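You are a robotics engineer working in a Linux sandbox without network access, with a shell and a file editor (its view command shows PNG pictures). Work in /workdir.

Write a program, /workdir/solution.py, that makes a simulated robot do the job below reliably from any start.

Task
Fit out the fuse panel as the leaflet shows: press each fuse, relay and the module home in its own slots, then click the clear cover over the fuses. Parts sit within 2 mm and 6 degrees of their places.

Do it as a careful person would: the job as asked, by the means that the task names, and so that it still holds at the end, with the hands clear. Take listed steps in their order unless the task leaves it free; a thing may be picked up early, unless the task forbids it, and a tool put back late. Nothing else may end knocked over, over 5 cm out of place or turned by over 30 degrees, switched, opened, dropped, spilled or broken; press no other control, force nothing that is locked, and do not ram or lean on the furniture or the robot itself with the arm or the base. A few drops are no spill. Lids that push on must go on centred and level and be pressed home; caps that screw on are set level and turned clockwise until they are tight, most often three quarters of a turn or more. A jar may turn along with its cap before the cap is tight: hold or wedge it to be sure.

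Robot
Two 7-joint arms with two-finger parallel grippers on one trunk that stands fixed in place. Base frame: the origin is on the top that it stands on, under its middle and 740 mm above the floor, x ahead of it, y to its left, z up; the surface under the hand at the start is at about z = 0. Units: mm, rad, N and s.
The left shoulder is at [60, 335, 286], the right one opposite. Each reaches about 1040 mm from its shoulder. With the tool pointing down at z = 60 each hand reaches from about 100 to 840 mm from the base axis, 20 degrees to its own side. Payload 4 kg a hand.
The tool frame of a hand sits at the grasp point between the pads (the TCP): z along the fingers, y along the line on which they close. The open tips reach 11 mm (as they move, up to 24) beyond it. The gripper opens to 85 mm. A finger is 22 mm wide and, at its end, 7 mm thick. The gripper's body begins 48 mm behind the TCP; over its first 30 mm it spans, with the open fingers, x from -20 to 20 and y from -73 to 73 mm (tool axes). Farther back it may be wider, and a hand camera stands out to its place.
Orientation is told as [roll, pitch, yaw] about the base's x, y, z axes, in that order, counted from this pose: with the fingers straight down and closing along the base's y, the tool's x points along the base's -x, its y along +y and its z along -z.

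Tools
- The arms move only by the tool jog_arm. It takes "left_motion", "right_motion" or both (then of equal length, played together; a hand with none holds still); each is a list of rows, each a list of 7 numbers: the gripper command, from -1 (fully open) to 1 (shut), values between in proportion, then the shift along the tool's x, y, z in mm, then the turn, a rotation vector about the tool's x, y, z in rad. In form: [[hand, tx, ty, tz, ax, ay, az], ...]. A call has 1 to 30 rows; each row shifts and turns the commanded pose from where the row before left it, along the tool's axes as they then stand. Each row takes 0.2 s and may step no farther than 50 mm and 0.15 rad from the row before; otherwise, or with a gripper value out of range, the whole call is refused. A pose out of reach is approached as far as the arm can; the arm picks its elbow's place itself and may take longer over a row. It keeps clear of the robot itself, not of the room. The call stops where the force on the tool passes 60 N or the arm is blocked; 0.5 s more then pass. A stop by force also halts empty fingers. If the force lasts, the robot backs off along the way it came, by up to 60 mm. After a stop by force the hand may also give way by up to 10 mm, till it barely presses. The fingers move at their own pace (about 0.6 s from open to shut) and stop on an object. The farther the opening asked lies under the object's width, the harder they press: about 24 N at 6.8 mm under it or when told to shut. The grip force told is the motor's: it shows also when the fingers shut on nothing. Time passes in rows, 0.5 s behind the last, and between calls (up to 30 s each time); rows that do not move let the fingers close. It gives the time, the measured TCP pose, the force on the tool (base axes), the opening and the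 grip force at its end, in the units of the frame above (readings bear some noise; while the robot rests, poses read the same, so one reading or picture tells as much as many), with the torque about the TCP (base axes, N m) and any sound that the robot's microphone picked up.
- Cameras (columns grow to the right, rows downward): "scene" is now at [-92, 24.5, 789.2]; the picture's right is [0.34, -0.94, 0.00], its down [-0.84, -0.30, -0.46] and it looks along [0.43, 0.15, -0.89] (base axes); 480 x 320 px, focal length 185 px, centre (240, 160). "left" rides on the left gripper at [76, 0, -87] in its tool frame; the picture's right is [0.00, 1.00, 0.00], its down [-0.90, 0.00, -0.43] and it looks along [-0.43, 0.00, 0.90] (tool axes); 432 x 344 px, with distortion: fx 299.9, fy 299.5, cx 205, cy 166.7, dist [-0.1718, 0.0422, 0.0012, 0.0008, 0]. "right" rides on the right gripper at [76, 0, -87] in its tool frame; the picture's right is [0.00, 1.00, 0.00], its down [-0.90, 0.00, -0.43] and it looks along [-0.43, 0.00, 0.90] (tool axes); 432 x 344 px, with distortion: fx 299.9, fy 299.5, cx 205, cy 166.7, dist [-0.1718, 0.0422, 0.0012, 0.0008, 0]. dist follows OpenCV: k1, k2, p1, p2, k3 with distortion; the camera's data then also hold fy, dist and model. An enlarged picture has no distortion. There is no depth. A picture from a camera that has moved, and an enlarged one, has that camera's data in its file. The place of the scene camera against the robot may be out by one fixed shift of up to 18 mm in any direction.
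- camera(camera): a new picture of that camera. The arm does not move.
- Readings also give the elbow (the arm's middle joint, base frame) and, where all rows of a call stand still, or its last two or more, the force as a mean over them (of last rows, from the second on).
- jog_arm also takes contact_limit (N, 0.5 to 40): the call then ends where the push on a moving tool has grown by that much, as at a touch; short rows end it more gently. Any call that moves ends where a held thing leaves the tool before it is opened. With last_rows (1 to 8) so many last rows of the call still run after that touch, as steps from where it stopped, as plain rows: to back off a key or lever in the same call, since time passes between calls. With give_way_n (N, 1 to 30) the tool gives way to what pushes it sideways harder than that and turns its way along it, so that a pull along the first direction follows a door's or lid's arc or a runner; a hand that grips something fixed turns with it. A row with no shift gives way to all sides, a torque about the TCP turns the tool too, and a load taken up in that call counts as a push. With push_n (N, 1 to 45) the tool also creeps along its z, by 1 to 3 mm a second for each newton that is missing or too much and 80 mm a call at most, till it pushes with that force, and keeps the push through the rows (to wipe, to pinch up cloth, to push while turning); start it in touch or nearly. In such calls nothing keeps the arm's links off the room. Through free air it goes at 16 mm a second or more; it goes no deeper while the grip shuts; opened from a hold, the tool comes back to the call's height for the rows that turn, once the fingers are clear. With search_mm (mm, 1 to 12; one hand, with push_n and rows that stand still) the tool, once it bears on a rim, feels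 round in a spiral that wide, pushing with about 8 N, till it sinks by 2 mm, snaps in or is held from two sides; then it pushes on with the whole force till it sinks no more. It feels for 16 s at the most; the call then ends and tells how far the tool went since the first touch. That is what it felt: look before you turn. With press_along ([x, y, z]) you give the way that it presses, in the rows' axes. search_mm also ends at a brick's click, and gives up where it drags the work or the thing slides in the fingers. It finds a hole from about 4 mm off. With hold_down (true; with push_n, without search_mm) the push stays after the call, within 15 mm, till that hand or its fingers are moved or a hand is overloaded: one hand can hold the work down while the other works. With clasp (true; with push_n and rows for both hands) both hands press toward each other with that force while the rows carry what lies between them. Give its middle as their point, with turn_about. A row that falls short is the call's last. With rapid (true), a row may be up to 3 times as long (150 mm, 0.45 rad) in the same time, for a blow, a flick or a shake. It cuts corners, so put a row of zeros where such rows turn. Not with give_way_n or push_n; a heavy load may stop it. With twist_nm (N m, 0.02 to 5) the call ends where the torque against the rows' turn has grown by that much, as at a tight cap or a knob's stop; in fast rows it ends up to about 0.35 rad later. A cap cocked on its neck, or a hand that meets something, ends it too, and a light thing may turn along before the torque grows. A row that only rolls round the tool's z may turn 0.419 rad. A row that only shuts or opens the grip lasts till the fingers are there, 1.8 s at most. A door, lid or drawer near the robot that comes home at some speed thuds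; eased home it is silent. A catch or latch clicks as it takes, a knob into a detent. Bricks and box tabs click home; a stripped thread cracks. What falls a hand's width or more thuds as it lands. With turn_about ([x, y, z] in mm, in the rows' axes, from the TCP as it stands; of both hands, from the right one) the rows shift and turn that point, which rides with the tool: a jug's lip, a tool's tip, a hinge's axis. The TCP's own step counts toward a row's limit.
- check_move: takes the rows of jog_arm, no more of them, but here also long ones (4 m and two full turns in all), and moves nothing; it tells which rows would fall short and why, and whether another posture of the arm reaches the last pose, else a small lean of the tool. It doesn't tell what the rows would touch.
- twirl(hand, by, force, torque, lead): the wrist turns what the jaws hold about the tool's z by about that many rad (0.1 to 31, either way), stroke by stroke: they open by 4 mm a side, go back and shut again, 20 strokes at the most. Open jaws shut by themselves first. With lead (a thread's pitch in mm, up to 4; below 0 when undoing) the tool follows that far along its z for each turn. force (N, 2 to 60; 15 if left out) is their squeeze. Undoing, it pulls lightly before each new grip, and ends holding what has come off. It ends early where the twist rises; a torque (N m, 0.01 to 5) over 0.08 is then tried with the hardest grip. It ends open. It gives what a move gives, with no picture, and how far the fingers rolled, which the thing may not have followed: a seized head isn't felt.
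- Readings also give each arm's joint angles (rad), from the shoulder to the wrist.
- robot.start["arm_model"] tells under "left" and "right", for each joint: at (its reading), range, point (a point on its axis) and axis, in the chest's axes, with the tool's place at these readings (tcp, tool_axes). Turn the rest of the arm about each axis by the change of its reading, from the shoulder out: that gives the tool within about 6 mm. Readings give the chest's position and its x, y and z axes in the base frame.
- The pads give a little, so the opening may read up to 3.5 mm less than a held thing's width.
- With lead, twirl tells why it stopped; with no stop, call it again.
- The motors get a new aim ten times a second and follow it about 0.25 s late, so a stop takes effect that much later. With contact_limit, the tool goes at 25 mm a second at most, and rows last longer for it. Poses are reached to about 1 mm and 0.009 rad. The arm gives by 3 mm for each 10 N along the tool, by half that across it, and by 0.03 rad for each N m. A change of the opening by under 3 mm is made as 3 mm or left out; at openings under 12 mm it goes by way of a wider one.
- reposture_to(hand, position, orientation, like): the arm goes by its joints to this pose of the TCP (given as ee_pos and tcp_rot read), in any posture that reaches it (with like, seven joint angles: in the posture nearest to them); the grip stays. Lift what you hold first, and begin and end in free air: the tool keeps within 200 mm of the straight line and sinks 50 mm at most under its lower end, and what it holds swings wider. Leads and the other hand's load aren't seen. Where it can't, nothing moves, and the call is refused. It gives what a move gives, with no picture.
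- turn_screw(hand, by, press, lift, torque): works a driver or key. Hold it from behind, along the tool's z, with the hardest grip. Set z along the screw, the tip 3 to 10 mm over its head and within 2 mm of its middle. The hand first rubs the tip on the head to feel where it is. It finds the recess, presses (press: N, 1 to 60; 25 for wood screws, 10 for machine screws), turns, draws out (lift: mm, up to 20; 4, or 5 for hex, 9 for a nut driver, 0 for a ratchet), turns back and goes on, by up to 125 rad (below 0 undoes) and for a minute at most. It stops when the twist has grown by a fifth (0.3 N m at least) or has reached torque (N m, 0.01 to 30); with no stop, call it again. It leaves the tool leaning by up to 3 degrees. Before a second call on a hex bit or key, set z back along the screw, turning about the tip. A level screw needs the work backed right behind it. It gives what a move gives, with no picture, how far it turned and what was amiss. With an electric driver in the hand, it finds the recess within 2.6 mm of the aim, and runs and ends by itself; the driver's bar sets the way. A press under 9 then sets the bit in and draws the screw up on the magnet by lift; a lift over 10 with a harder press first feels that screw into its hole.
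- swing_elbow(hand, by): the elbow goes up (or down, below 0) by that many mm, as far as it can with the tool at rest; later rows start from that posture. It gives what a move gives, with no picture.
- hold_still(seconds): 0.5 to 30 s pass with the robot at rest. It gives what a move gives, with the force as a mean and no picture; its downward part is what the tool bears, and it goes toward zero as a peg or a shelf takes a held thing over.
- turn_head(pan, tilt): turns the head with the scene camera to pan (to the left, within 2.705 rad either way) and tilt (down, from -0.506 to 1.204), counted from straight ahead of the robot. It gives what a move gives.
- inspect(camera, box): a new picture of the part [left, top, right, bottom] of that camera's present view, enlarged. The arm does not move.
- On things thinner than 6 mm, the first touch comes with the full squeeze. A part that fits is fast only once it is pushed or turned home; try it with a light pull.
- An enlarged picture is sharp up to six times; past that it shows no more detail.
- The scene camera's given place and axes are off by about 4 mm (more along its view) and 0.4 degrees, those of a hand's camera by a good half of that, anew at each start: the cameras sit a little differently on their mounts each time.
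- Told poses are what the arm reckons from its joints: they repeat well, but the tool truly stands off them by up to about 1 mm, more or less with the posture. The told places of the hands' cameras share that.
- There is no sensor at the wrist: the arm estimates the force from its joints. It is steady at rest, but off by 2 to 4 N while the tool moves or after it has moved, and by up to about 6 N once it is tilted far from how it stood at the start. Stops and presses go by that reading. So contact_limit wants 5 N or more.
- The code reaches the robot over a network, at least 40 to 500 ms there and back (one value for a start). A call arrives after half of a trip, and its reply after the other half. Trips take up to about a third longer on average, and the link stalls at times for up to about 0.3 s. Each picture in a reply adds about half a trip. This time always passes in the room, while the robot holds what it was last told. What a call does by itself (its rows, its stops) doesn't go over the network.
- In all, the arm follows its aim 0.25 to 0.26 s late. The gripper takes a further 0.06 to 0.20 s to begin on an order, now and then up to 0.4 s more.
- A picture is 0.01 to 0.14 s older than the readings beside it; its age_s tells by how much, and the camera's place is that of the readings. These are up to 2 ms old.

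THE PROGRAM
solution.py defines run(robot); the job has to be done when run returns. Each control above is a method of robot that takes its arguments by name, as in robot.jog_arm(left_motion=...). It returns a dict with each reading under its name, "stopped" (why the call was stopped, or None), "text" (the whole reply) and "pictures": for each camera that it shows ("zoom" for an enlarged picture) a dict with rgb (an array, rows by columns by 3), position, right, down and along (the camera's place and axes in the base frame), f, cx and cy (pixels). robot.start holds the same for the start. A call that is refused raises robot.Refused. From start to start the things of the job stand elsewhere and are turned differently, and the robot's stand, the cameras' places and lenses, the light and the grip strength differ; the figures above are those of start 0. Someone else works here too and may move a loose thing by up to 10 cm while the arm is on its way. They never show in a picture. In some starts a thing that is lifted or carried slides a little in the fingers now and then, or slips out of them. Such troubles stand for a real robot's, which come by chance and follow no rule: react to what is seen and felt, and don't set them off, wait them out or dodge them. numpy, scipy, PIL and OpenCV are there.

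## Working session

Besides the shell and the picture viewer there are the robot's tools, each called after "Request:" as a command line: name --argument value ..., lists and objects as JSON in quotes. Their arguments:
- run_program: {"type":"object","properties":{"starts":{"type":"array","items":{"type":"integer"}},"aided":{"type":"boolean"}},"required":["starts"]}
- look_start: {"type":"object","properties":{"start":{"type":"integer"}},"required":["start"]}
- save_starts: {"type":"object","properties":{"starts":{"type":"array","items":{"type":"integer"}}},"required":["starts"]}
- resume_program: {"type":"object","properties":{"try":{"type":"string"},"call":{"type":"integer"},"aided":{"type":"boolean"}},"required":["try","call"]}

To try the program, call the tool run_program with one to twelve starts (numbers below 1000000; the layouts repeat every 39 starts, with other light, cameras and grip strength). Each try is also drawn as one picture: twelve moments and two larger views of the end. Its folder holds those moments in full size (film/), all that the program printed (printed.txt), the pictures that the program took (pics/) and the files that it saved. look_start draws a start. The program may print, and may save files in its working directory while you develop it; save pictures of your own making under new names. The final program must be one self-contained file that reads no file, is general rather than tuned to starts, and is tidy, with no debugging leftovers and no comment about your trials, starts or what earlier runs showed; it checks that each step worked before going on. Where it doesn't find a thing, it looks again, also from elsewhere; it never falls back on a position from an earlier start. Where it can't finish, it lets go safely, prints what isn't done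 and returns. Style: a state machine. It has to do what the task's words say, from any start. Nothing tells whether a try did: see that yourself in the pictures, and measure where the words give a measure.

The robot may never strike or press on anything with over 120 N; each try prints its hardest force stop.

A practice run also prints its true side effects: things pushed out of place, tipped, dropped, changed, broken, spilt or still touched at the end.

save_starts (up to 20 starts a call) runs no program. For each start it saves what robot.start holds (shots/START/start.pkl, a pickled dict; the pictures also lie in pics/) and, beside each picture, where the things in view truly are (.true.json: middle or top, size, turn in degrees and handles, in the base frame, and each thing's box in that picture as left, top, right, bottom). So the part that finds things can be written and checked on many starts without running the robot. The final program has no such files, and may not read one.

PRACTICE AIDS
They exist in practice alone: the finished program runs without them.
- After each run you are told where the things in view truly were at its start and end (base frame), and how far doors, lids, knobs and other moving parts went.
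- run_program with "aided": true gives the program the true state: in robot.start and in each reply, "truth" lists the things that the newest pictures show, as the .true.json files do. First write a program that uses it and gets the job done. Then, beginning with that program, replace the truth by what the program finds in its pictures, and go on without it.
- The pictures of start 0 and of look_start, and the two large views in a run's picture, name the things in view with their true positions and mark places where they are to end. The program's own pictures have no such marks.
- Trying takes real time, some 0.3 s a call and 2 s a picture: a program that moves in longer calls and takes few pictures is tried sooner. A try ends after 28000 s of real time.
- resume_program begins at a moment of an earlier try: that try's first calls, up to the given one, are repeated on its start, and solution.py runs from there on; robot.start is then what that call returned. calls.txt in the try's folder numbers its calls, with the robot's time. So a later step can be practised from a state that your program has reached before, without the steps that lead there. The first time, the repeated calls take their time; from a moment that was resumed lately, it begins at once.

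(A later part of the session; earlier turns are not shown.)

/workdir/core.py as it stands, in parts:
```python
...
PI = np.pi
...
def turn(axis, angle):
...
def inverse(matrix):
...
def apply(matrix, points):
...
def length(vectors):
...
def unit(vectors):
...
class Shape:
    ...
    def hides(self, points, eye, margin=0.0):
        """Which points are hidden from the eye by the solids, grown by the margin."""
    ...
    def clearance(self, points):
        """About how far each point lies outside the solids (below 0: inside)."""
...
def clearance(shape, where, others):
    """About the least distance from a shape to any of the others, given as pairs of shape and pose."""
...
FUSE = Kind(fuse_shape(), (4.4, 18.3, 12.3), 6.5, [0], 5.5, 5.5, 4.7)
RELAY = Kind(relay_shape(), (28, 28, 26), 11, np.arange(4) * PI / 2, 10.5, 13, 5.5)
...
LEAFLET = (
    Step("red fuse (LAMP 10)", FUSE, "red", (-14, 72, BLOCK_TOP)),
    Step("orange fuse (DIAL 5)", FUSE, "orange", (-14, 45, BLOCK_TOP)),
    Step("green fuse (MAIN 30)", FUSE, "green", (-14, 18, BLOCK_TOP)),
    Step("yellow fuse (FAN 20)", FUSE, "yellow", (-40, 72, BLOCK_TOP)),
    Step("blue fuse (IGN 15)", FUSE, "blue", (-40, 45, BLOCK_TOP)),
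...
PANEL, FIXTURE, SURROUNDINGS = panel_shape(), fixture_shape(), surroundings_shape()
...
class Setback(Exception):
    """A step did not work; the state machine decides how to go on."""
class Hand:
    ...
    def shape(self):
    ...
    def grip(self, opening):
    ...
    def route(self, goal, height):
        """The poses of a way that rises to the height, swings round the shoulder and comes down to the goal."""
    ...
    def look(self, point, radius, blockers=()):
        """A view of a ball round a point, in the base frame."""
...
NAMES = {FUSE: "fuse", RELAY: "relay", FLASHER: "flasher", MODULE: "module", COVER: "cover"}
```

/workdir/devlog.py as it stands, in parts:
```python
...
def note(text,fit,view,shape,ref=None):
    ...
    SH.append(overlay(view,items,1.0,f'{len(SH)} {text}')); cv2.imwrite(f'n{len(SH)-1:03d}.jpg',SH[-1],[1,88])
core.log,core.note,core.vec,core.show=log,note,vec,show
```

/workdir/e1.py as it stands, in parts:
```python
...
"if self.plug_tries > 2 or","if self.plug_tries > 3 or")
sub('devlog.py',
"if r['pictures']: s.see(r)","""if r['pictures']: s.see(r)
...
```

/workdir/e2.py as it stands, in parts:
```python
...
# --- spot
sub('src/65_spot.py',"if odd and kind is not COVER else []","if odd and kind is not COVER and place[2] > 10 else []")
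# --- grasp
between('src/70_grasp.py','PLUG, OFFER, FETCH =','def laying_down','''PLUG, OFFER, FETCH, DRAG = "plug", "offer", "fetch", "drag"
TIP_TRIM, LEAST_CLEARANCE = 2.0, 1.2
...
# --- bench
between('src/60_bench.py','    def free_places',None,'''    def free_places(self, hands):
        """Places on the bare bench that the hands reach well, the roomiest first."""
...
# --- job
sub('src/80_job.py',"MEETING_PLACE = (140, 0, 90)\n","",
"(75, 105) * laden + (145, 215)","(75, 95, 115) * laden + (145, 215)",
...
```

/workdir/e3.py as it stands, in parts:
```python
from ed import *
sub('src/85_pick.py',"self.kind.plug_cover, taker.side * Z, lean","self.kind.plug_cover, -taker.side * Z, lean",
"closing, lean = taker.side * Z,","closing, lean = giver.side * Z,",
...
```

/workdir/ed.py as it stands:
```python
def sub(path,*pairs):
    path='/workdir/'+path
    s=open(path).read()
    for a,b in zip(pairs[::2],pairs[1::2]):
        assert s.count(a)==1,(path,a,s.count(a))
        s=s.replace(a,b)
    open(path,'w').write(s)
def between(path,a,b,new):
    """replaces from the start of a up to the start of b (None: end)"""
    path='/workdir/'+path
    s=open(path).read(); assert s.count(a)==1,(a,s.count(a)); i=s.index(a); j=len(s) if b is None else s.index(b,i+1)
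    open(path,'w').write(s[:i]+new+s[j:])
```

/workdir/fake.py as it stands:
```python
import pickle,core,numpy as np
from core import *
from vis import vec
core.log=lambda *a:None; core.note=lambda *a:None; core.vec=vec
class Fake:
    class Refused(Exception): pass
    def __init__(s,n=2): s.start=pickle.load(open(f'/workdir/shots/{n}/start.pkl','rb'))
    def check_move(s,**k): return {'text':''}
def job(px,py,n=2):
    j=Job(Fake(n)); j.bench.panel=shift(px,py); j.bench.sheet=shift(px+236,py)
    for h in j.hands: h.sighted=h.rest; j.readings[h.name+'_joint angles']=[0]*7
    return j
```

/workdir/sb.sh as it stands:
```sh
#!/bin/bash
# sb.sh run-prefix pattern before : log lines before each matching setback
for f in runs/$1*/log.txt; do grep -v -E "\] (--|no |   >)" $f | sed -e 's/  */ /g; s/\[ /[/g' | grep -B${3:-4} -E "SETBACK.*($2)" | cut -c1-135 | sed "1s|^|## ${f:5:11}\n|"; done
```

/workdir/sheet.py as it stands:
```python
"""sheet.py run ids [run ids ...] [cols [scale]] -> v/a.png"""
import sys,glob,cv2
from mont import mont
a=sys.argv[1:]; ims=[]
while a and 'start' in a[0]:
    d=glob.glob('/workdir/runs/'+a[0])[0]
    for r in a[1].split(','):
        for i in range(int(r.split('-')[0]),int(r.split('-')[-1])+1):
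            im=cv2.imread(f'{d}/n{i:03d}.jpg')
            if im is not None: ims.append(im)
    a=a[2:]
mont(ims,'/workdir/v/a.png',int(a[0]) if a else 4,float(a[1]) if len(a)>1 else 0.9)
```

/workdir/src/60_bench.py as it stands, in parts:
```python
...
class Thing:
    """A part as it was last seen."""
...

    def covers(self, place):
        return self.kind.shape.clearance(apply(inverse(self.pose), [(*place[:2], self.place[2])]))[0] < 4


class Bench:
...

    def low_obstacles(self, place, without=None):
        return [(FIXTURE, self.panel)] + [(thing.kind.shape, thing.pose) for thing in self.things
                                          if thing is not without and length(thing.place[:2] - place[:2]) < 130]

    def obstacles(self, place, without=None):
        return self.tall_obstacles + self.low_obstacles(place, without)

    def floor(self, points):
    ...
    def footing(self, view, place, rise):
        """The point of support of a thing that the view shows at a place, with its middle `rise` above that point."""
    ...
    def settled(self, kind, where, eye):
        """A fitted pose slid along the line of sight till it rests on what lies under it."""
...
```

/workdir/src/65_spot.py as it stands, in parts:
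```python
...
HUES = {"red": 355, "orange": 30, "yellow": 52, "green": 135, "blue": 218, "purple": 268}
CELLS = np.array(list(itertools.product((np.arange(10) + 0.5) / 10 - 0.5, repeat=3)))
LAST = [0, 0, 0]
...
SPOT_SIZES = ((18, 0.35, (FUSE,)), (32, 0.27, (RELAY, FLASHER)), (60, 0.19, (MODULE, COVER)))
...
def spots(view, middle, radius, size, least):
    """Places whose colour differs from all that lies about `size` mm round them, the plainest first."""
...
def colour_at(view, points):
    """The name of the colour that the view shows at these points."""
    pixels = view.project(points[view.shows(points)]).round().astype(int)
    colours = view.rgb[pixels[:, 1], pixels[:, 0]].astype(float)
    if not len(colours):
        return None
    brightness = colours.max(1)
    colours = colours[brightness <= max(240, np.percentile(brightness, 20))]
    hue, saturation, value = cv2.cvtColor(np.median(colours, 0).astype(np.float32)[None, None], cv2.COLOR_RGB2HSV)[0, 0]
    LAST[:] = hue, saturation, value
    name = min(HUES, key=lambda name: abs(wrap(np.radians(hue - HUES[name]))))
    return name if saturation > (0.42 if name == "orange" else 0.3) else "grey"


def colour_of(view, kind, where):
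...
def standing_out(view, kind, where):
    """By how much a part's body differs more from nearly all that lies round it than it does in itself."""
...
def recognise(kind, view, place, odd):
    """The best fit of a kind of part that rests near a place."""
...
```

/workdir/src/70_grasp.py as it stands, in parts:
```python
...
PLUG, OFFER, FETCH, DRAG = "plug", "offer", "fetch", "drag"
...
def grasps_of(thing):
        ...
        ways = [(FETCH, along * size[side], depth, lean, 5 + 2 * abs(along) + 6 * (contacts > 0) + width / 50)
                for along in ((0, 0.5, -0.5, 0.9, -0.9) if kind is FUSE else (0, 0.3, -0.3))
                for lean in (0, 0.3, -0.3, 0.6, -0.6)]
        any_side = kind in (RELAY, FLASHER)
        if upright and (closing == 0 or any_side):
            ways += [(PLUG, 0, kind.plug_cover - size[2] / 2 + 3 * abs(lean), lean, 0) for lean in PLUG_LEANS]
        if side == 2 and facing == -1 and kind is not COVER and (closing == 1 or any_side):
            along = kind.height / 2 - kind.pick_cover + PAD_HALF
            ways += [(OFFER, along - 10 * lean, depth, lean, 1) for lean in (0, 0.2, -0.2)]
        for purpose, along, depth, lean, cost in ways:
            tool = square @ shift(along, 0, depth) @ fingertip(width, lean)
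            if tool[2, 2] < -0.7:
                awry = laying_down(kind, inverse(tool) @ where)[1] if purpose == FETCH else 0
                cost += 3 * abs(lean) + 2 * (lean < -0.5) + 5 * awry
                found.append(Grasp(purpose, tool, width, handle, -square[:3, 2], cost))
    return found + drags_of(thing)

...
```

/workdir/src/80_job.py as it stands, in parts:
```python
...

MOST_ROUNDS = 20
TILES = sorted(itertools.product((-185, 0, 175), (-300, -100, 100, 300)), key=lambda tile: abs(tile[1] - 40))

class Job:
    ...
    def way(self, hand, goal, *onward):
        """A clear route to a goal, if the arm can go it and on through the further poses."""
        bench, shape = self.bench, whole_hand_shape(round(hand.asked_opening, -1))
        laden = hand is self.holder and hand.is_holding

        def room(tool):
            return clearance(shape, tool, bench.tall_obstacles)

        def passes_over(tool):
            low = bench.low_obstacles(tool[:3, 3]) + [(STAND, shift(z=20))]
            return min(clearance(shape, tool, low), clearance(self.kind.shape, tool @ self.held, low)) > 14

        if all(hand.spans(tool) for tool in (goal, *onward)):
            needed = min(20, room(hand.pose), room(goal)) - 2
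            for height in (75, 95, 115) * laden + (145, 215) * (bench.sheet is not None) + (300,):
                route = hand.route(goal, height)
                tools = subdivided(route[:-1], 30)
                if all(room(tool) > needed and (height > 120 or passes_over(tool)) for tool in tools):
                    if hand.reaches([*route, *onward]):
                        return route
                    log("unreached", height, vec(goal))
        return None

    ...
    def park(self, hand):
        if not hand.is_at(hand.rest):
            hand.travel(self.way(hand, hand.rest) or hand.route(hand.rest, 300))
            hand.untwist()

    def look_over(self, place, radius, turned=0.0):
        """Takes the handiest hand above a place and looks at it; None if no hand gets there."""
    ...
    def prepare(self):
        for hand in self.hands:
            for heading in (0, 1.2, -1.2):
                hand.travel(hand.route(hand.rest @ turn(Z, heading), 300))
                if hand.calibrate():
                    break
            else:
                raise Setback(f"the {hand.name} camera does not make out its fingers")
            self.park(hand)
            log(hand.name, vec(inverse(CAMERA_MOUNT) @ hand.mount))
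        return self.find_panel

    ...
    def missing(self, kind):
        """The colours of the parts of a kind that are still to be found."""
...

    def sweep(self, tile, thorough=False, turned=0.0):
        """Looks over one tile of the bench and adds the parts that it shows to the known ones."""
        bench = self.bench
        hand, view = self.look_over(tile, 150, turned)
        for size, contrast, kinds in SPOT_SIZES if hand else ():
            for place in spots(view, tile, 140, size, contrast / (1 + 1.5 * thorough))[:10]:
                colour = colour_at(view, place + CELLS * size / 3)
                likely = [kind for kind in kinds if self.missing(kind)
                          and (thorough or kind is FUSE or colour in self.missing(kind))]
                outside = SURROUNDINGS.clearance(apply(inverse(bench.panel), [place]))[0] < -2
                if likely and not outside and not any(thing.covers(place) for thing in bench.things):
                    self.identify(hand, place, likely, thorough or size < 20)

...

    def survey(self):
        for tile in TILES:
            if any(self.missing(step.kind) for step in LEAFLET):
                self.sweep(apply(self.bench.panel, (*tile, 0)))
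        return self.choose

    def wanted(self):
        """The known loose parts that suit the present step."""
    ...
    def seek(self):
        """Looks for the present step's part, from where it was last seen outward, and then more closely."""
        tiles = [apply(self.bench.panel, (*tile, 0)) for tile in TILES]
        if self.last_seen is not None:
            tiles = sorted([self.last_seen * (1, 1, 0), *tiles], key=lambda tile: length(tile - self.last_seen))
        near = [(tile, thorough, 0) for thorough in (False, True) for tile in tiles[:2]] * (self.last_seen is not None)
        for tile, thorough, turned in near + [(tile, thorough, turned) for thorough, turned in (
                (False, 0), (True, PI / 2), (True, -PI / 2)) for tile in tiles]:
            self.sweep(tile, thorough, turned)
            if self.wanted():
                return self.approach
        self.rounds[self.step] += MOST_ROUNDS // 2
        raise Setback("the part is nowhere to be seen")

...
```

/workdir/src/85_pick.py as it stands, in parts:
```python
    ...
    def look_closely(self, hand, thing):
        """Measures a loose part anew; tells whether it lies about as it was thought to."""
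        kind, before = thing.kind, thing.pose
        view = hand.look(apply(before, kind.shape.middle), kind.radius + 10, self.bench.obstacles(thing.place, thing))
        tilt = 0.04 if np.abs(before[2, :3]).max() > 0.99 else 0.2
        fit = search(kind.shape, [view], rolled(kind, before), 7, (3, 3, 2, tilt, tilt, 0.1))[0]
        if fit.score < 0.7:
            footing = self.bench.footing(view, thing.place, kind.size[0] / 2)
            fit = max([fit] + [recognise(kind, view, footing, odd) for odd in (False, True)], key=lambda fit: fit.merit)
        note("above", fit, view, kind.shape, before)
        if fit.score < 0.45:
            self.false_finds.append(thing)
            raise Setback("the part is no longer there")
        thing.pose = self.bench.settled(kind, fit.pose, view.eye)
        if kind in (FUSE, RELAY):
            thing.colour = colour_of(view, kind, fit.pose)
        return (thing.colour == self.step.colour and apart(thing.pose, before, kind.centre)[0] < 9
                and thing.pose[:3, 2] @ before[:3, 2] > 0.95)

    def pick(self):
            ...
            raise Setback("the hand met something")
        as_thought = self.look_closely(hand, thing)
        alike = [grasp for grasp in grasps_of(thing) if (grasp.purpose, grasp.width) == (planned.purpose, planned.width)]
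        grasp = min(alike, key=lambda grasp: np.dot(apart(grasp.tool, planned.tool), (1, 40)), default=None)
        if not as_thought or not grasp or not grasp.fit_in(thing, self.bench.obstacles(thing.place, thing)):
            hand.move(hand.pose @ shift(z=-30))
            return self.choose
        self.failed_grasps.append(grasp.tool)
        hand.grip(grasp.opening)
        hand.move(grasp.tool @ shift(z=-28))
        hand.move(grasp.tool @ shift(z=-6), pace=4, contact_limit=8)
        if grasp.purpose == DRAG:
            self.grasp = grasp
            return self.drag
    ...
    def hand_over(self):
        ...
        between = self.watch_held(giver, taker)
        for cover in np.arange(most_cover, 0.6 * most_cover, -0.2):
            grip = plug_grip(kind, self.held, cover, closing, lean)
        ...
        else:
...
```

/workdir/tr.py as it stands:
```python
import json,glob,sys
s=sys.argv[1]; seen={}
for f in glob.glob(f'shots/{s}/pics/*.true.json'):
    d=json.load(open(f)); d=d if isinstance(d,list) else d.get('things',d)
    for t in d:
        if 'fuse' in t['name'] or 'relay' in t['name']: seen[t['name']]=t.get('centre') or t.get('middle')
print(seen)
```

```bash
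cd /workdir && python - <<'E'
from ed import *
sub('src/70_grasp.py','(OFFER, along - 10 * lean, depth, lean, 1)','(OFFER, along, depth, lean, 1)')
sub('src/60_bench.py','''    def covers(self, place):
        return self.kind.shape.clearance(apply(inverse(self.pose), [(*place[:2], self.place[2])]))[0] < 4
''','''    def covers(self, place, eye):
        """Whether a place that is seen from the eye may be a spot on this part."""
        back = inverse(self.pose)
        return self.kind.shape.hides(apply(back, [place + 5 * unit(place - eye)]), apply(back, eye), 2)[0]
''','''    def low_obstacles(self, place, without=None):
        return [(FIXTURE, self.panel)] + [(thing.kind.shape, thing.pose) for thing in self.things
                                          if thing is not without and length(thing.place[:2] - place[:2]) < 130]

    def obstacles(self, place, without=None):
        return self.tall_obstacles + self.low_obstacles(place, without)
''','''    def low_obstacles(self, place, *without):
        return [(FIXTURE, self.panel)] + [(thing.kind.shape, thing.pose) for thing in self.things
                                          if thing not in without and length(thing.place[:2] - place[:2]) < 130]

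    def obstacles(self, place, *without):
        return self.tall_obstacles + self.low_obstacles(place, *without)

    def explains(self, place, colour, eye, doubting):
        """Whether a spot belongs to a known part. In doubt, a loose one counts only if its colour is the same."""
        return any(thing.covers(place, eye) and not (doubting and thing in self.loose and thing.colour != colour)
                   for thing in self.things)
''')
sub('src/65_spot.py','''    return name if saturation > (0.42 if name == "orange" else 0.3) else "grey"''','''    return name if saturation > (0.42 if name == "orange" else 0.3) and value > 35 else "grey"''')
between('src/80_job.py','    def sweep(self','    def survey(self','''    def sweep(self, tile, care=QUICK, turned=0.0):
        """Looks over one tile of the bench and adds the parts that it shows to the known ones."""
        bench, thorough = self.bench, care > QUICK
        hand, view = self.look_over(tile, 150, turned)
        for size, contrast, kinds in SPOT_SIZES if hand else ():
            looks = 0
            for place in spots(view, tile, 140, size, contrast / (1 + 1.5 * thorough)):
                colour = colour_at(view, place + CELLS * size / 3)
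                likely = [kind for kind in kinds if self.missing(kind)
                          and (thorough or kind is FUSE or colour in self.missing(kind))]
                outside = SURROUNDINGS.clearance(apply(inverse(bench.panel), [place]))[0] < -2
                if likely and looks < 12 and not outside and not bench.explains(place, colour, view.eye, thorough):
                    looks += 1
                    self.identify(hand, place, likely, care)

    def identify(self, hand, place, kinds, care):
        """Takes a close look at a spot, and notes the part that it turns out to be."""
        bench = self.bench
        doubted = [thing for thing in bench.loose if thing.covers(place, apply(hand.pose, hand.mount[:3, 3]))]
        view = hand.look(place, max(kind.radius for kind in kinds) * 1.3 + 8, bench.obstacles(place, *doubted))
        best = None
        for odd in (False, True)[:1 + (care > QUICK or FUSE in kinds)]:
            for kind in kinds:
                fit = recognise(kind, view, bench.footing(view, place, kind.size[0] / 2), odd)
                if not best or fit.merit > best[1].merit + 0.05 * odd:
                    best = kind, fit
            if best[1].score > 0.72:
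                break
        kind, fit = best
        thing = Thing(kind, colour_of(view, kind, fit.pose), bench.settled(kind, fit.pose, view.eye))
        plain = standing_out(view, kind, fit.pose)
        sure = fit.merit + min(plain, 0.5) > 1.25 or kind is not FUSE and fit.key_score > 0.5
        like_fixture = kind is FUSE and thing.colour in ("red", "orange")
        likely = plain > 0.1 and (care == LENIENT or not like_fixture)
        misses = sum(false.kind is kind and length(false.place - thing.place) < 6 for false in self.false_finds)
        good = (fit.score > 0.55 and (sure and misses < 2 or likely and not misses)
                and any(step.kind is kind and step.colour == thing.colour for step in LEAFLET)
                and not bench.explains(thing.place, thing.colour, view.eye, sure))
        note(f"{'FOUND' if good else 'no'} {NAMES[kind]} {thing.colour} {np.round(LAST, 2)} p={plain:.2f} {thing.place.round()}", fit, view, kind.shape)
        if good:
            bench.loose = [known for known in bench.loose
                           if known.kind is not kind or length(known.place - thing.place) > kind.radius / 2] + [thing]

''')
between('src/80_job.py','        near = [(tile, thorough, 0)','            if self.wanted():','''        near = [(tile, care, 0) for care in (QUICK, THOROUGH) for tile in tiles[:2] if self.last_seen is not None]
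        passes = ((QUICK, 0), (THOROUGH, PI / 2), (LENIENT, -PI / 2))
        for tile, care, turned in near + [(tile, care, turned) for care, turned in passes for tile in tiles]:
            self.sweep(tile, care, turned + self.rounds[self.step] // (MOST_ROUNDS // 2) * PI / 4)
''')
sub('src/80_job.py','MOST_ROUNDS = 20\n','MOST_ROUNDS = 24\nHIGH = 320\nQUICK, THOROUGH, LENIENT = range(3)\n','+ (300,):','+ (HIGH,):','hand.route(hand.rest, 300)','hand.route(hand.rest, HIGH)','turn(Z, heading), 300)','turn(Z, heading), HIGH)')
sub('src/85_pick.py','''        if kind in (FUSE, RELAY):
            thing.colour = colour_of(view, kind, fit.pose)
''','''        colour = colour_of(view, kind, fit.pose)
        if kind is FUSE and colour in HUES and fit.score > 0.7:
            thing.colour = colour
''','''            hand.grip(grasp.opening)
            raise Setback("the fingers did not shut''','''            hand.grip(grasp.opening)
            self.false_finds += [thing] * (hand.opening < 2.5)
            raise Setback("the fingers did not shut''','0.6 * most_cover, -0.2','0.75 * most_cover, -0.2')
sub('src/85_pick.py','''            hand.grip(grasp.opening)
            self.false_finds += [thing] * (hand.opening < 2.5)
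''','''            self.false_finds += [thing] * (hand.opening < 2.5)
            hand.grip(grasp.opening)
''')
E
./build.sh; grep -n "covers(" src/*.py
```

```text
src/60_bench.py:19:    def covers(self, place, eye):
src/60_bench.py:53:        return any(thing.covers(place, eye) and not (doubting and thing in self.loose and thing.colour != colour)
src/80_job.py:182:        doubted = [thing for thing in bench.loose if thing.covers(place, apply(hand.pose, hand.mount[:3, 3]))]
```

```bash
cd /workdir && python - <<'E'
from ed import *
sub('src/80_job.py','(sure and misses < 2 or likely and not misses)','(sure and (misses < 2 or care == LENIENT) or likely and not misses)')
sub('devlog.py','core.log,core.note,core.vec,core.show=log,note,vec,show','''core.log,core.note,core.vec,core.show=log,note,vec,show
core.print=lambda t: print(t) if t.startswith(('Not done','The fuse')) else None''')
E
./build.sh
```

```text
(no output)
```

Request:
run_program --starts '[0,5,12,15,16,17,18,19]' --aided true

```text
start 0: the program ran to its end; ended at 941 s after 730 calls; force stops 0; side effects: none; picture: runs/024_start0/film.png
truly, at the start (base frame, mm): red fuse middle [446.0, 232.0, 2.0], turned -110.0 degrees; orange fuse middle [389.0, 449.0, 2.0], turned 73.0 degrees; green fuse middle [323.0, 419.0, 2.0], turned -74.0 degrees; yellow fuse middle [423.0, 109.0, 2.0], turned 114.0 degrees; black relay middle [415.0, 49.0, 14.0], turned -55.0 degrees; blue relay middle [318.0, -171.0, 14.0], turned -49.0 degrees; black relay middle [177.0, 62.0, 14.0], turned -139.0 degrees; flasher relay middle [450.0, 175.0, 15.0], turned -73.0 degrees; ignition module middle [449.0, -54.0, 12.0], turned -87.0 degrees; fuse cover middle [375.0, 315.0, 18.0], turned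 -84.0 degrees; ignition holder middle [377.0, -52.0, 7.0], turned -90.0 degrees; fuse panel leaflet middle [599.0, 131.0, 133.0], turned -88.0 degrees; relay holder middle [264.0, -62.0, 7.0], turned -90.0 degrees; input shaft middle [442.0, -325.0, 59.0], turned -90.0 degrees; red banded input gear middle [312.0, -252.0, 10.0], turned -90.0 degrees; yellow banded input gear middle [357.0, -317.0, 10.0], turned -90.0 degrees
truly, at the end (base frame, mm): red fuse middle [260.0, 210.0, 32.0], turned 90.0 degrees; orange fuse middle [260.0, 183.0, 32.0], turned 90.0 degrees; green fuse middle [260.0, 156.0, 32.0], turned 90.0 degrees; yellow fuse middle [234.0, 210.0, 32.0], turned 90.0 degrees; blue fuse middle [234.0, 183.0, 32.0], turned 90.0 degrees; purple fuse middle [234.0, 156.0, 32.0], turned 90.0 degrees; black relay middle [307.0, 210.0, 30.0], turned -90.0 degrees; blue relay middle [307.0, 164.0, 30.0], turned -90.0 degrees; black relay middle [307.0, 118.0, 30.0], turned -90.0 degrees; flasher relay middle [307.0, 68.0, 34.0], turned -91.0 degrees; ignition module middle [249.0, 82.0, 39.0], turned -90.0 degrees; fuse cover middle [245.0, 183.0, 40.0], turned -90.0 degrees; output shaft middle [442.0, -379.0, 59.0], turned -90.0 degrees; blue banded output gear middle [267.0, -707.0, 10.0], turned -90.0 degrees; large knurled nut middle [432.0, -467.0, 8.0], turned 180.0 degrees; white banded output gear middle [372.0, -717.0, 10.0], turned -90.0 degrees
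The fuse panel is fitted out.

start 5: the program ran to its end; ended at 1089 s after 779 calls; force stops 0; side effects: none; picture: runs/024_start5/film.png
truly, at the start (base frame, mm): orange fuse middle [406.0, 344.0, 2.0], turned 117.0 degrees; green fuse middle [476.0, 240.0, 2.0], turned 98.0 degrees; yellow fuse middle [334.0, 94.0, 2.0], turned 168.0 degrees; blue fuse middle [321.0, 7.0, 2.0], turned -60.0 degrees; black relay middle [311.0, -205.0, 14.0], turned 93.0 degrees; blue relay middle [391.0, -193.0, 14.0], turned -162.0 degrees; black relay middle [57.0, -87.0, 14.0], turned 177.0 degrees; flasher relay middle [400.0, 134.0, 15.0], turned -87.0 degrees; ignition module middle [387.0, 34.0, 12.0], turned -132.0 degrees; fuse cover middle [375.0, 231.0, 18.0], turned 17.0 degrees; fuse panel leaflet middle [558.0, -12.0, 133.0], turned -88.0 degrees; ignition holder middle [327.0, -102.0, 7.0], turned -90.0 degrees; relay holder middle [214.0, -112.0, 7.0], turned -90.0 degrees; fuse holder middle [218.0, 283.0, 7.0], turned -90.0 degrees; red banded input gear middle [262.0, -302.0, 10.0], turned -90.0 degrees; input shaft middle [392.0, -375.0, 59.0], turned -90.0 degrees
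truly, at the end (base frame, mm): red fuse middle [210.0, 160.0, 32.0], turned 90.0 degrees; orange fuse middle [210.0, 133.0, 32.0], turned 90.0 degrees; green fuse middle [210.0, 106.0, 32.0], turned 90.0 degrees; yellow fuse middle [184.0, 160.0, 32.0], turned 90.0 degrees; blue fuse middle [184.0, 133.0, 32.0], turned 90.0 degrees; purple fuse middle [184.0, 106.0, 32.0], turned -90.0 degrees; black relay middle [257.0, 160.0, 30.0], turned -90.0 degrees; blue relay middle [257.0, 114.0, 30.0], turned -90.0 degrees; black relay middle [257.0, 68.0, 30.0], turned -90.0 degrees; flasher relay middle [257.0, 18.0, 34.0], turned -90.0 degrees; ignition module middle [199.0, 32.0, 39.0], turned -90.0 degrees; fuse cover middle [195.0, 133.0, 40.0], turned 90.0 degrees; output shaft middle [392.0, -429.0, 59.0], turned -90.0 degrees; large knurled nut middle [382.0, -517.0, 8.0], turned 180.0 degrees; input shaft middle [392.0, -375.0, 59.0], turned -90.0 degrees; ball bearing middle [297.0, -447.0, 5.0], turned -90.0 degrees
The fuse panel is fitted out.

start 12: the program ran to its end; ended at 1115 s after 760 calls; force stops 0; side effects: none; picture: runs/024_start12/film.png
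truly, at the start (base frame, mm): red fuse middle [360.0, 403.0, 2.0], turned -168.0 degrees; orange fuse middle [307.0, 234.0, 2.0], turned 170.0 degrees; blue fuse middle [291.0, 73.0, 6.0], turned 100.0 degrees; purple fuse middle [324.0, 288.0, 2.0], turned 171.0 degrees; black relay middle [360.0, 103.0, 14.0], turned 163.0 degrees; blue relay middle [65.0, -102.0, 14.0], turned -110.0 degrees; black relay middle [129.0, -108.0, 14.0], turned 1.0 degrees; flasher relay middle [314.0, 195.0, 15.0], turned -25.0 degrees; ignition module middle [396.0, 179.0, 12.0], turned 132.0 degrees; fuse panel leaflet middle [545.0, 110.0, 133.0], turned -89.0 degrees; ignition holder middle [327.0, -2.0, 7.0], turned -90.0 degrees; relay holder middle [214.0, -12.0, 7.0], turned -90.0 degrees; red banded input gear middle [262.0, -202.0, 10.0], turned -90.0 degrees; input shaft middle [392.0, -275.0, 59.0], turned -90.0 degrees; fuse holder middle [218.0, 383.0, 7.0], turned -90.0 degrees; yellow banded input gear middle [307.0, -267.0, 10.0], turned -90.0 degrees
truly, at the end (base frame, mm): red fuse middle [210.0, 260.0, 32.0], turned 90.0 degrees; orange fuse middle [210.0, 233.0, 32.0], turned 90.0 degrees; yellow fuse middle [184.0, 260.0, 32.0], turned 90.0 degrees; blue fuse middle [184.0, 233.0, 32.0], turned 90.0 degrees; black relay middle [257.0, 168.0, 30.0], turned -90.0 degrees; blue relay middle [257.0, 214.0, 30.0], turned -90.0 degrees; black relay middle [257.0, 260.0, 30.0], turned -90.0 degrees; flasher relay middle [257.0, 118.0, 34.0], turned -90.0 degrees; ignition module middle [199.0, 132.0, 39.0], turned -90.0 degrees; fuse cover middle [195.0, 233.0, 40.0], turned 90.0 degrees; white banded output gear middle [322.0, -667.0, 10.0], turned -90.0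 degrees; blue banded output gear middle [217.0, -657.0, 10.0], turned -90.0 degrees; bearing plate middle [412.0, -686.0, 6.0], turned -90.0 degrees; large knurled nut middle [382.0, -417.0, 8.0], turned 180.0 degrees; output shaft middle [392.0, -329.0, 59.0], turned -90.0 degrees; gearbox leaflet middle [581.0, -492.0, 133.0], turned -90.0 degrees
The fuse panel is fitted out.

start 15: the program ran to its end; ended at 1036 s after 773 calls; force stops 0; side effects: none; picture: runs/024_start15/film.png
truly, at the start (base frame, mm): purple fuse middle [362.0, 392.0, 2.0], turned 87.0 degrees; black relay middle [368.0, -141.0, 14.0], turned 24.0 degrees; blue relay middle [473.0, 0.0, 14.0], turned 162.0 degrees; black relay middle [79.0, -75.0, 14.0], turned -92.0 degrees; flasher relay middle [474.0, -80.0, 15.0], turned -39.0 degrees; ignition module middle [456.0, 122.0, 12.0], turned -114.0 degrees; fuse cover middle [424.0, 257.0, 18.0], turned 178.0 degrees; ignition holder middle [377.0, -52.0, 7.0], turned -90.0 degrees; relay holder middle [264.0, -62.0, 7.0], turned -90.0 degrees; fuse panel leaflet middle [634.0, 195.0, 133.0], turned -89.0 degrees; fuse holder middle [268.0, 333.0, 7.0], turned -90.0 degrees; red banded input gear middle [312.0, -252.0, 10.0], turned -90.0 degrees; input shaft middle [442.0, -325.0, 59.0], turned -90.0 degrees
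truly, at the end (base frame, mm): red fuse middle [260.0, 210.0, 32.0], turned 90.0 degrees; orange fuse middle [260.0, 183.0, 32.0], turned 90.0 degrees; green fuse middle [260.0, 156.0, 32.0], turned -90.0 degrees; blue fuse middle [234.0, 183.0, 32.0], turned 90.0 degrees; purple fuse middle [234.0, 156.0, 32.0], turned 90.0 degrees; black relay middle [307.0, 118.0, 30.0], turned -89.0 degrees; blue relay middle [307.0, 164.0, 30.0], turned -90.0 degrees; black relay middle [307.0, 210.0, 30.0], turned -90.0 degrees; flasher relay middle [307.0, 68.0, 34.0], turned -90.0 degrees; ignition module middle [249.0, 82.0, 39.0], turned -90.0 degrees; fuse cover middle [245.0, 183.0, 40.0], turned 90.0 degrees; output shaft middle [442.0, -379.0, 59.0], turned -90.0 degrees; blue banded output gear middle [267.0, -707.0, 10.0], turned -90.0 degrees; large knurled nut middle [432.0, -467.0, 8.0], turned 180.0 degrees; white banded output gear middle [372.0, -717.0, 10.0], turned -90.0 degrees; ball bearing middle [347.0, -397.0, 5.0], turned -90.0 degrees
The fuse panel is fitted out.

start 16: the program ran to its end; ended at 1138 s after 818 calls; force stops 0; side effects: none; picture: runs/024_start16/film.png
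truly, at the start (base frame, mm): red fuse middle [302.0, 130.0, 8.0], turned 16.0 degrees; orange fuse middle [498.0, 261.0, 2.0], turned -117.0 degrees; blue fuse middle [381.0, 304.0, 2.0], turned -137.0 degrees; purple fuse middle [363.0, 423.0, 2.0], turned -26.0 degrees; black relay middle [466.0, 174.0, 14.0], turned -88.0 degrees; blue relay middle [455.0, 106.0, 14.0], turned 74.0 degrees; black relay middle [95.0, 102.0, 14.0], turned 77.0 degrees; flasher relay middle [470.0, 319.0, 15.0], turned -54.0 degrees; ignition module middle [387.0, 250.0, 12.0], turned -175.0 degrees; ignition holder middle [377.0, 48.0, 7.0], turned -90.0 degrees; relay holder middle [264.0, 38.0, 7.0], turned -90.0 degrees; red banded input gear middle [312.0, -152.0, 10.0], turned -90.0 degrees; input shaft middle [442.0, -225.0, 59.0], turned -90.0 degrees; fuse holder middle [268.0, 433.0, 7.0], turned -90.0 degrees; fuse panel leaflet middle [622.0, 195.0, 133.0], turned -92.0 degrees; yellow banded input gear middle [357.0, -217.0, 10.0], turned -90.0 degrees
truly, at the end (base frame, mm): red fuse middle [260.0, 310.0, 32.0], turned 90.0 degrees; orange fuse middle [260.0, 283.0, 32.0], turned 90.0 degrees; green fuse middle [260.0, 255.0, 32.0], turned -90.0 degrees; yellow fuse middle [234.0, 310.0, 32.0], turned 90.0 degrees; blue fuse middle [234.0, 283.0, 32.0], turned 90.0 degrees; purple fuse middle [234.0, 256.0, 32.0], turned 90.0 degrees; black relay middle [307.0, 218.0, 30.0], turned -90.0 degrees; blue relay middle [307.0, 264.0, 30.0], turned -90.0 degrees; black relay middle [307.0, 310.0, 30.0], turned -90.0 degrees; flasher relay middle [307.0, 168.0, 34.0], turned -90.0 degrees; ignition module middle [249.0, 182.0, 39.0], turned -90.0 degrees; fuse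 cover middle [245.0, 283.0, 40.0], turned -90.0 degrees; blue banded output gear middle [267.0, -607.0, 10.0], turned -90.0 degrees; white banded output gear middle [372.0, -617.0, 10.0], turned -90.0 degrees; fuse holder middle [268.0, 433.0, 7.0], turned -90.0 degrees; yellow banded output gear middle [272.0, -712.0, 10.0], turned -90.0 degrees
The fuse panel is fitted out.

start 17: the program ran to its end; ended at 1315 s after 846 calls; force stops 0; side effects: none; picture: runs/024_start17/film.png
truly, at the start (base frame, mm): orange fuse middle [401.0, 104.0, 2.0], turned 59.0 degrees; green fuse middle [249.0, 454.0, 2.0], turned 165.0 degrees; yellow fuse middle [418.0, 382.0, 2.0], turned 75.0 degrees; blue fuse middle [290.0, 481.0, 2.0], turned 38.0 degrees; black relay middle [383.0, 33.0, 14.0], turned -154.0 degrees; blue relay middle [364.0, -179.0, 14.0], turned -120.0 degrees; black relay middle [188.0, 62.0, 15.0], turned -169.0 degrees; flasher relay middle [496.0, 114.0, 15.0], turned -19.0 degrees; ignition module middle [476.0, -25.0, 12.0], turned 83.0 degrees; fuse cover middle [453.0, 204.0, 18.0], turned -92.0 degrees; ignition holder middle [377.0, -52.0, 7.0], turned -90.0 degrees; relay holder middle [264.0, -62.0, 7.0], turned -90.0 degrees; fuse holder middle [268.0, 333.0, 7.0], turned -90.0 degrees; fuse panel leaflet middle [630.0, 186.0, 133.0], turned -89.0 degrees; red banded input gear middle [312.0, -252.0, 10.0], turned -90.0 degrees; input shaft middle [442.0, -325.0, 59.0], turned -90.0 degrees
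truly, at the end (base frame, mm): orange fuse middle [260.0, 183.0, 32.0], turned 90.0 degrees; green fuse middle [260.0, 156.0, 32.0], turned 90.0 degrees; yellow fuse middle [234.0, 210.0, 32.0], turned -90.0 degrees; blue fuse middle [234.0, 183.0, 32.0], turned -90.0 degrees; black relay middle [307.0, 210.0, 30.0], turned -90.0 degrees; blue relay middle [307.0, 164.0, 30.0], turned -90.0 degrees; black relay middle [307.0, 118.0, 30.0], turned -90.0 degrees; flasher relay middle [307.0, 68.0, 34.0], turned -90.0 degrees; ignition module middle [249.0, 82.0, 39.0], turned -90.0 degrees; fuse cover middle [453.0, 204.0, 18.0], turned -92.0 degrees; output shaft middle [442.0, -379.0, 59.0], turned -90.0 degrees; blue banded output gear middle [267.0, -707.0, 10.0], turned -90.0 degrees; large knurled nut middle [432.0, -467.0, 8.0], turned 180.0 degrees; white banded output gear middle [372.0, -717.0, 10.0], turned -90.0 degrees; ball bearing middle [347.0, -397.0, 5.0], turned -90.0 degrees; ball bearing middle [272.0, -397.0, 5.0], turned -90.0 degrees
Not done: purple fuse (TAIL 3), fuse cover

start 18: the program ran to its end; ended at 1046 s after 780 calls; force stops 0; side effects: none; picture: runs/024_start18/film.png
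truly, at the start (base frame, mm): green fuse middle [382.0, 461.0, 2.0], turned 134.0 degrees; yellow fuse middle [461.0, 41.0, 2.0], turned -141.0 degrees; purple fuse middle [426.0, 196.0, 2.0], turned -116.0 degrees; black relay middle [378.0, 151.0, 14.0], turned 41.0 degrees; blue relay middle [440.0, 109.0, 14.0], turned 75.0 degrees; black relay middle [243.0, -194.0, 14.0], turned -159.0 degrees; flasher relay middle [89.0, -20.0, 15.0], turned -17.0 degrees; ignition module middle [393.0, -173.0, 12.0], turned -66.0 degrees; fuse cover middle [444.0, 384.0, 18.0], turned 166.0 degrees; ignition holder middle [377.0, -52.0, 7.0], turned -90.0 degrees; fuse holder middle [268.0, 333.0, 7.0], turned -90.0 degrees; relay holder middle [264.0, -62.0, 7.0], turned -90.0 degrees; fuse panel leaflet middle [604.0, 85.0, 133.0], turned -97.0 degrees; red banded input gear middle [312.0, -252.0, 10.0], turned -90.0 degrees; input shaft middle [442.0, -325.0, 59.0], turned -90.0 degrees; yellow banded input gear middle [357.0, -317.0, 10.0], turned -90.0 degrees
truly, at the end (base frame, mm): red fuse middle [260.0, 209.0, 32.0], turned -90.0 degrees; orange fuse middle [260.0, 183.0, 32.0], turned 90.0 degrees; green fuse middle [260.0, 156.0, 32.0], turned 90.0 degrees; yellow fuse middle [234.0, 210.0, 32.0], turned 90.0 degrees; blue fuse middle [234.0, 182.0, 32.0], turned 90.0 degrees; purple fuse middle [234.0, 156.0, 32.0], turned 90.0 degrees; black relay middle [307.0, 118.0, 30.0], turned -90.0 degrees; blue relay middle [307.0, 164.0, 30.0], turned -90.0 degrees; black relay middle [307.0, 210.0, 30.0], turned -90.0 degrees; flasher relay middle [307.0, 68.0, 34.0], turned -90.0 degrees; ignition module middle [249.0, 82.0, 39.0], turned -90.0 degrees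; fuse cover middle [245.0, 183.0, 40.0], turned -90.0 degrees; output shaft middle [442.0, -379.0, 59.0], turned -90.0 degrees; blue banded output gear middle [267.0, -707.0, 10.0], turned -90.0 degrees; large knurled nut middle [432.0, -467.0, 8.0], turned 180.0 degrees; white banded output gear middle [372.0, -717.0, 10.0], turned -90.0 degrees
The fuse panel is fitted out.

start 19: the program ran to its end; ended at 1606 s after 944 calls; force stops 0; side effects: none; picture: runs/024_start19/film.png
truly, at the start (base frame, mm): orange fuse middle [386.0, 252.0, 2.0], turned 45.0 degrees; green fuse middle [374.0, 150.0, 2.0], turned -173.0 degrees; blue fuse middle [455.0, 57.0, 2.0], turned -4.0 degrees; black relay middle [401.0, 96.0, 14.0], turned -167.0 degrees; blue relay middle [109.0, 52.0, 14.0], turned 64.0 degrees; black relay middle [427.0, 155.0, 14.0], turned 22.0 degrees; flasher relay middle [453.0, -22.0, 15.0], turned 114.0 degrees; ignition module middle [418.0, -153.0, 12.0], turned 47.0 degrees; fuse cover middle [447.0, 342.0, 18.0], turned 81.0 degrees; ignition holder middle [377.0, -52.0, 7.0], turned -90.0 degrees; relay holder middle [264.0, -62.0, 7.0], turned -90.0 degrees; fuse panel leaflet middle [597.0, 148.0, 133.0], turned -90.0 degrees; fuse holder middle [268.0, 333.0, 7.0], turned -90.0 degrees; red banded input gear middle [312.0, -252.0, 10.0], turned -90.0 degrees; input shaft middle [442.0, -325.0, 59.0], turned -90.0 degrees; yellow banded input gear middle [357.0, -317.0, 10.0], turned -90.0 degrees
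truly, at the end (base frame, mm): red fuse middle [260.0, 210.0, 32.0], turned -90.0 degrees; orange fuse middle [260.0, 183.0, 32.0], turned 90.0 degrees; green fuse middle [260.0, 156.0, 32.0], turned 90.0 degrees; blue fuse middle [234.0, 183.0, 32.0], turned 90.0 degrees; purple fuse middle [234.0, 156.0, 32.0], turned 90.0 degrees; black relay middle [307.0, 118.0, 30.0], turned -91.0 degrees; blue relay middle [307.0, 164.0, 30.0], turned -90.0 degrees; black relay middle [307.0, 210.0, 30.0], turned -89.0 degrees; flasher relay middle [307.0, 68.0, 34.0], turned -90.0 degrees; ignition module middle [249.0, 82.0, 39.0], turned -90.0 degrees; fuse cover middle [245.0, 183.0, 40.0], turned -90.0 degrees; output shaft middle [442.0, -379.0, 59.0], turned -90.0 degrees; blue banded output gear middle [267.0, -707.0, 10.0], turned -90.0 degrees; large knurled nut middle [432.0, -467.0, 8.0], turned -180.0 degrees; white banded output gear middle [372.0, -717.0, 10.0], turned -90.0 degrees; ball bearing middle [347.0, -397.0, 5.0], turned -90.0 degrees
The fuse panel is fitted out.
```

```bash
cd /workdir; cat > sbs.sh <<'E'
#!/bin/bash
for f in runs/$1*/log.txt; do echo "## ${f:5:11} $(grep -c 'grasp .* drag' $f) drags, $(grep -c 'grasp .* fetch' $f) fetches, $(grep -c -e '-- show' $f) shows, $(grep -c '\] stands' $f) unsnapped"; grep SETBACK $f | sed -e 's/SETBACK //; s/ ([A-Z0-9 ]*)//; s/hand did not get where it was sent (stopped in row \([0-9]*\) ([a-z]* hand): the held thing left.*/DROP@\1/' | cut -c1-140; done
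E
chmod +x sbs.sh; ./sbs.sh 024;  awk '/===== purple/{f=1} f' runs/024_start17/log.txt | grep -v -E "\] (--|no |   >)" | grep -v pads| sed -e 's/  */ /g' | cut -c1-150 | head -40
```

```text
## 024_start0/ 1 drags, 2 fetches, 2 shows, 0 unsnapped
[395] purple fuse hand_over the right DROP@19
## 024_start12 1 drags, 3 fetches, 1 shows, 0 unsnapped
[537] black relay pick the part is no longer there
## 024_start15 1 drags, 4 fetches, 1 shows, 0 unsnapped
[232] green fuse pick the part is no longer there
[251] green fuse hand_over the right DROP@5
## 024_start16 3 drags, 5 fetches, 1 shows, 0 unsnapped
[230] green fuse pick the fingers did not shut on the part
## 024_start17 1 drags, 4 fetches, 0 shows, 0 unsnapped
[244] yellow fuse hand_over the left DROP@11
[323] blue fuse pick the part is no longer there
[358] blue fuse plug the right DROP@16
[442] purple fuse pick the part did not come up with the hand
[450] purple fuse approach there is no way to take the part
[464] purple fuse pick the fingers met something
[472] purple fuse approach there is no way to take the part
[488] purple fuse pick the fingers did not shut on the part
[494] purple fuse approach there is no way to take the part
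[500] purple fuse approach there is no way to take the part
[506] purple fuse approach there is no way to take the part
[512] purple fuse approach there is no way to take the part
[518] purple fuse approach there is no way to take the part
[524] purple fuse approach there is no way to take the part
[530] purple fuse approach there is no way to take the part
[536] purple fuse approach there is no way to take the part
[542] purple fuse approach there is no way to take the part
[548] purple fuse approach there is no way to take the part
[554] purple fuse approach there is no way to take the part
[560] purple fuse approach there is no way to take the part
[566] purple fuse approach there is no way to take the part
[572] purple fuse approach there is no way to take the part
[578] purple fuse approach there is no way to take the part
[584] purple fuse approach there is no way to take the part
[590] purple fuse approach there is no way to take the part
[596] purple fuse approach there is no way to take the part
[602] purple fuse approach there is no way to take the part
## 024_start18 3 drags, 2 fetches, 1 shows, 0 unsnapped
[134] orange fuse pick the fingers did not shut on the part
[153] orange fuse pick the fingers did not shut on the part
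[175] orange fuse pick the fingers did not shut on the part
## 024_start19 0 drags, 4 fetches, 3 shows, 0 unsnapped
[517] blue relay plug the panel is not where it was
[533] blue relay pick the part is no longer there
[618] black relay plug the right DROP@12
[638] black relay hand_over the left DROP@1
[724] ignition module show the left DROP@14
## 024_start5/ 0 drags, 2 fetches, 1 shows, 0 unsnapped
[99] red fuse pick the part is no longer there
[217] green fuse pick the fingers did not shut on the part
[398] purple fuse plug the left DROP@14
[432] ===== purple fuse (TAIL 3)
[433] grasp left fetch 7.17 18.3 30.3 0.76
[436] above #106 s=0.81 k=0.89 [-1.41 -1.36 0.79 -0.06 1.17 0.02]
[441] width 19.1 [1.6 0.6 6.2] 30.7 [ 0.57 0.64 -2.18] [-0.48 0.81 -0.48 2.42 0.58 0.68 2.59]
[442] SETBACK purple fuse (TAIL 3) pick the part did not come up with the hand
[444] ===== purple fuse (TAIL 3)
[448] FOUND fuse purple [274.46 0.55 184. ] p=0.93 [125. 361. 3.] #107 s=0.84 k=0.85 [119.3 360.96 3.62 -0.47 88.53 0.69]
[450] SETBACK purple fuse (TAIL 3) approach there is no way to take the part
[450] ===== purple fuse (TAIL 3)
[454] FOUND fuse purple [274.9 0.56 176. ] p=0.91 [125. 361. 3.] #108 s=0.78 k=0.78 [117.55 360.29 1.34 0.05 89.3 0.73]
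[457] grasp left fetch 10.42 18.3 30.3 0.27
[460] above #109 s=0.57 k=0.69 [-0.06 -0.28 1.9 -0.39 1.57 -0.52]
[464] SETBACK purple fuse (TAIL 3) pick the fingers met something
[466] ===== purple fuse (TAIL 3)
[470] FOUND fuse purple [274.71 0.55 184. ] p=0.95 [124. 361. 3.] #110 s=0.79 k=0.80 [117.84 360.48 2.13 -0.03 89.08 0.67]
[472] SETBACK purple fuse (TAIL 3) approach there is no way to take the part
[472] ===== purple fuse (TAIL 3)
[476] FOUND fuse purple [274.29 0.55 192. ] p=0.90 [125. 360. 3.] #111 s=0.78 k=0.78 [117.7 359.97 1.36 0.07 89.28 0.73]
[479] grasp left fetch 10.42 18.3 30.3 0.27
[482] above #112 s=0.57 k=0.68 [ 0.02 -0.08 1.95 -0.42 1.57 -0.53]
[487] width 0.0 [ 0. -1.4 1.5] 22.1 [ 0.33 -0.12 -2.76] [-0.34 0.79 -0.29 2.45 0.43 0.6 -0.38]
[488] SETBACK purple fuse (TAIL 3) pick the fingers did not shut on the part
[490] ===== purple fuse (TAIL 3)
[494] FOUND fuse purple [270.4 0.58 130. ] p=0.97 [ 99. 383. 3.] #113 s=0.77 k=0.78 [102.19 377.41 4.85 -79.63 59.73 81.31]
[494] SETBACK purple fuse (TAIL 3) approach there is no way to take the part
[496] ===== purple fuse (TAIL 3)
[500] FOUND fuse purple [268.77 0.59 124. ] p=0.93 [ 99. 382. 3.] #114 s=0.77 k=0.80 [101.08 376.68 3.28 -79.43 60.25 81.73]
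[500] SETBACK purple fuse (TAIL 3) approach there is no way to take the part
[502] ===== purple fuse (TAIL 3)
[506] FOUND fuse purple [269.19 0.59 125. ] p=0.94 [ 99. 382. 3.] #115 s=0.78 k=0.80 [100.99 376.73 3.17 -79.46 60.43 81.78]
[506] SETBACK purple fuse (TAIL 3) approach there is no way to take the part
[508] ===== purple fuse (TAIL 3)
[512] FOUND fuse purple [269.17 0.59 122. ] p=0.94 [ 99. 382. 3.] #116 s=0.77 k=0.80 [100.97 376.73 3.13 -79.48 60.25 81.78]
[512] SETBACK purple fuse (TAIL 3) approach there is no way to take the part
[514] ===== purple fuse (TAIL 3)
[518] FOUND fuse purple [269.14 0.59 118. ] p=0.94 [ 99. 382. 3.] #117 s=0.77 k=0.80 [100.98 376.72 3.36 -79.49 60.21 81.69]
[518] SETBACK purple fuse (TAIL 3) approach there is no way to take the part
[520] ===== purple fuse (TAIL 3)
[524] FOUND fuse purple [269.14 0.59 119. ] p=0.93 [ 99. 382. 3.] #118 s=0.77 k=0.80 [100.88 376.61 3.09 -79.4 60.29 81.78]
[524] SETBACK purple fuse (TAIL 3) approach there is no way to take the part
```

```bash
cd /workdir && grep "FOUND fuse purple" runs/024_start17/log.txt | head -1| cut -c1-120; python sheet.py 024_start17 106,107,109,113 4 0.7; ./sb.sh 024_start1[68] 'not shut' 3; ./sb.sh 024_start5 'not shut' 3;  ./sb.sh 024_start19 'panel is not' 4
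```

```text
[28] FOUND fuse purple [274.02   0.52 185.  ] p=0.98 [148. 363.   3.] #4 s=0.76 k=0.82 [141.35 361.45   3.81  -0.57  88.
## 024_start16
[221] grasp right offer 1.6 18.3 30.3 0.19
[224] above #51 s=0.90 k=0.87 [0.35 1.59 -0.82 -0.49 0.84 -0.98]
[229] width 0.0 [-2.3 0.4 4.6] 19.4 [-0.48 0.73 -1.55] [1.76 0.79 0.47 1.84 -0.87 0.48 -2.25]
[230] SETBACK green fuse (MAIN 30) pick the fingers did not shut on the part
## 024_start18
[125] grasp right offer 1.6 18.3 30.3 0.33
[128] above #32 s=0.88 k=0.88 [-0.44 0.97 -1.67 -0.44 -1.55 -0.3 ]
[133] width 0.0 [1. 1.6 2.9] 20.6 [0.62 -1.3 -2.74] [1.17 1.03 -0.37 1.2 0.13 1.03 -1.19]
[134] SETBACK orange fuse (DIAL 5) pick the fingers did not shut on the part
--
[144] grasp right offer 1.6 18.3 30.3 0.2
[147] above #34 s=0.87 k=0.87 [-0.68 0.69 -0.85 0.01 1.25 -0.27]
[152] width 0.0 [1.1 0.8 4.3] 21.4 [0.77 -0.92 -2.25] [1.16 1.01 -0.34 1.25 0.09 0.99 -1.25]
[153] SETBACK orange fuse (DIAL 5) pick the fingers did not shut on the part
--
[165] grasp left fetch 8.17 18.3 30.3 0.2
[169] above #36 s=0.81 k=0.94 [0.04 -0.3 -0.02 0.39 -0.53 0.86]
[174] width 0.0 [-0.6 2.1 4. ] 23.2 [1.29 0.24 -1.07] [-0.21 0.85 -0.4 2.49 0.03 0.44 2.65]
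[175] SETBACK orange fuse (DIAL 5) pick the fingers did not shut on the part
## 024_start5/
[207] grasp left offer 1.6 18.3 25.3 0.33
[211] above #47 s=0.85 k=0.85 [-0.02 0.01 0.59 0.4 -3.16 1.09]
[216] width 0.0 [1.3 0.5 1.2] 29.5 [-0.01 0.3 -0.98] [0.34 0.64 0.07 2.17 0.41 0.15 2.31]
[217] SETBACK green fuse (MAIN 30) pick the fingers did not shut on the part
## 024_start19
[512] untwist right [0.34 0.13 1.26 1.67 -0.12 1.43 0.23]
[513] untwisted [-0.14 0.08 0.68 1.66 -0.05 1.43 0.12]
[516] own c=0.79/0.91 #122 s=0.78 k=0.00 [0. 0. 0. 0. 0. 0.]
[517] panel #123 s=0.42 k=0.27 [-1.55 -0.58 -0.46 0.03 0.08 0.22]
[517] SETBACK blue relay (BEAM) plug the panel is not where it was
```

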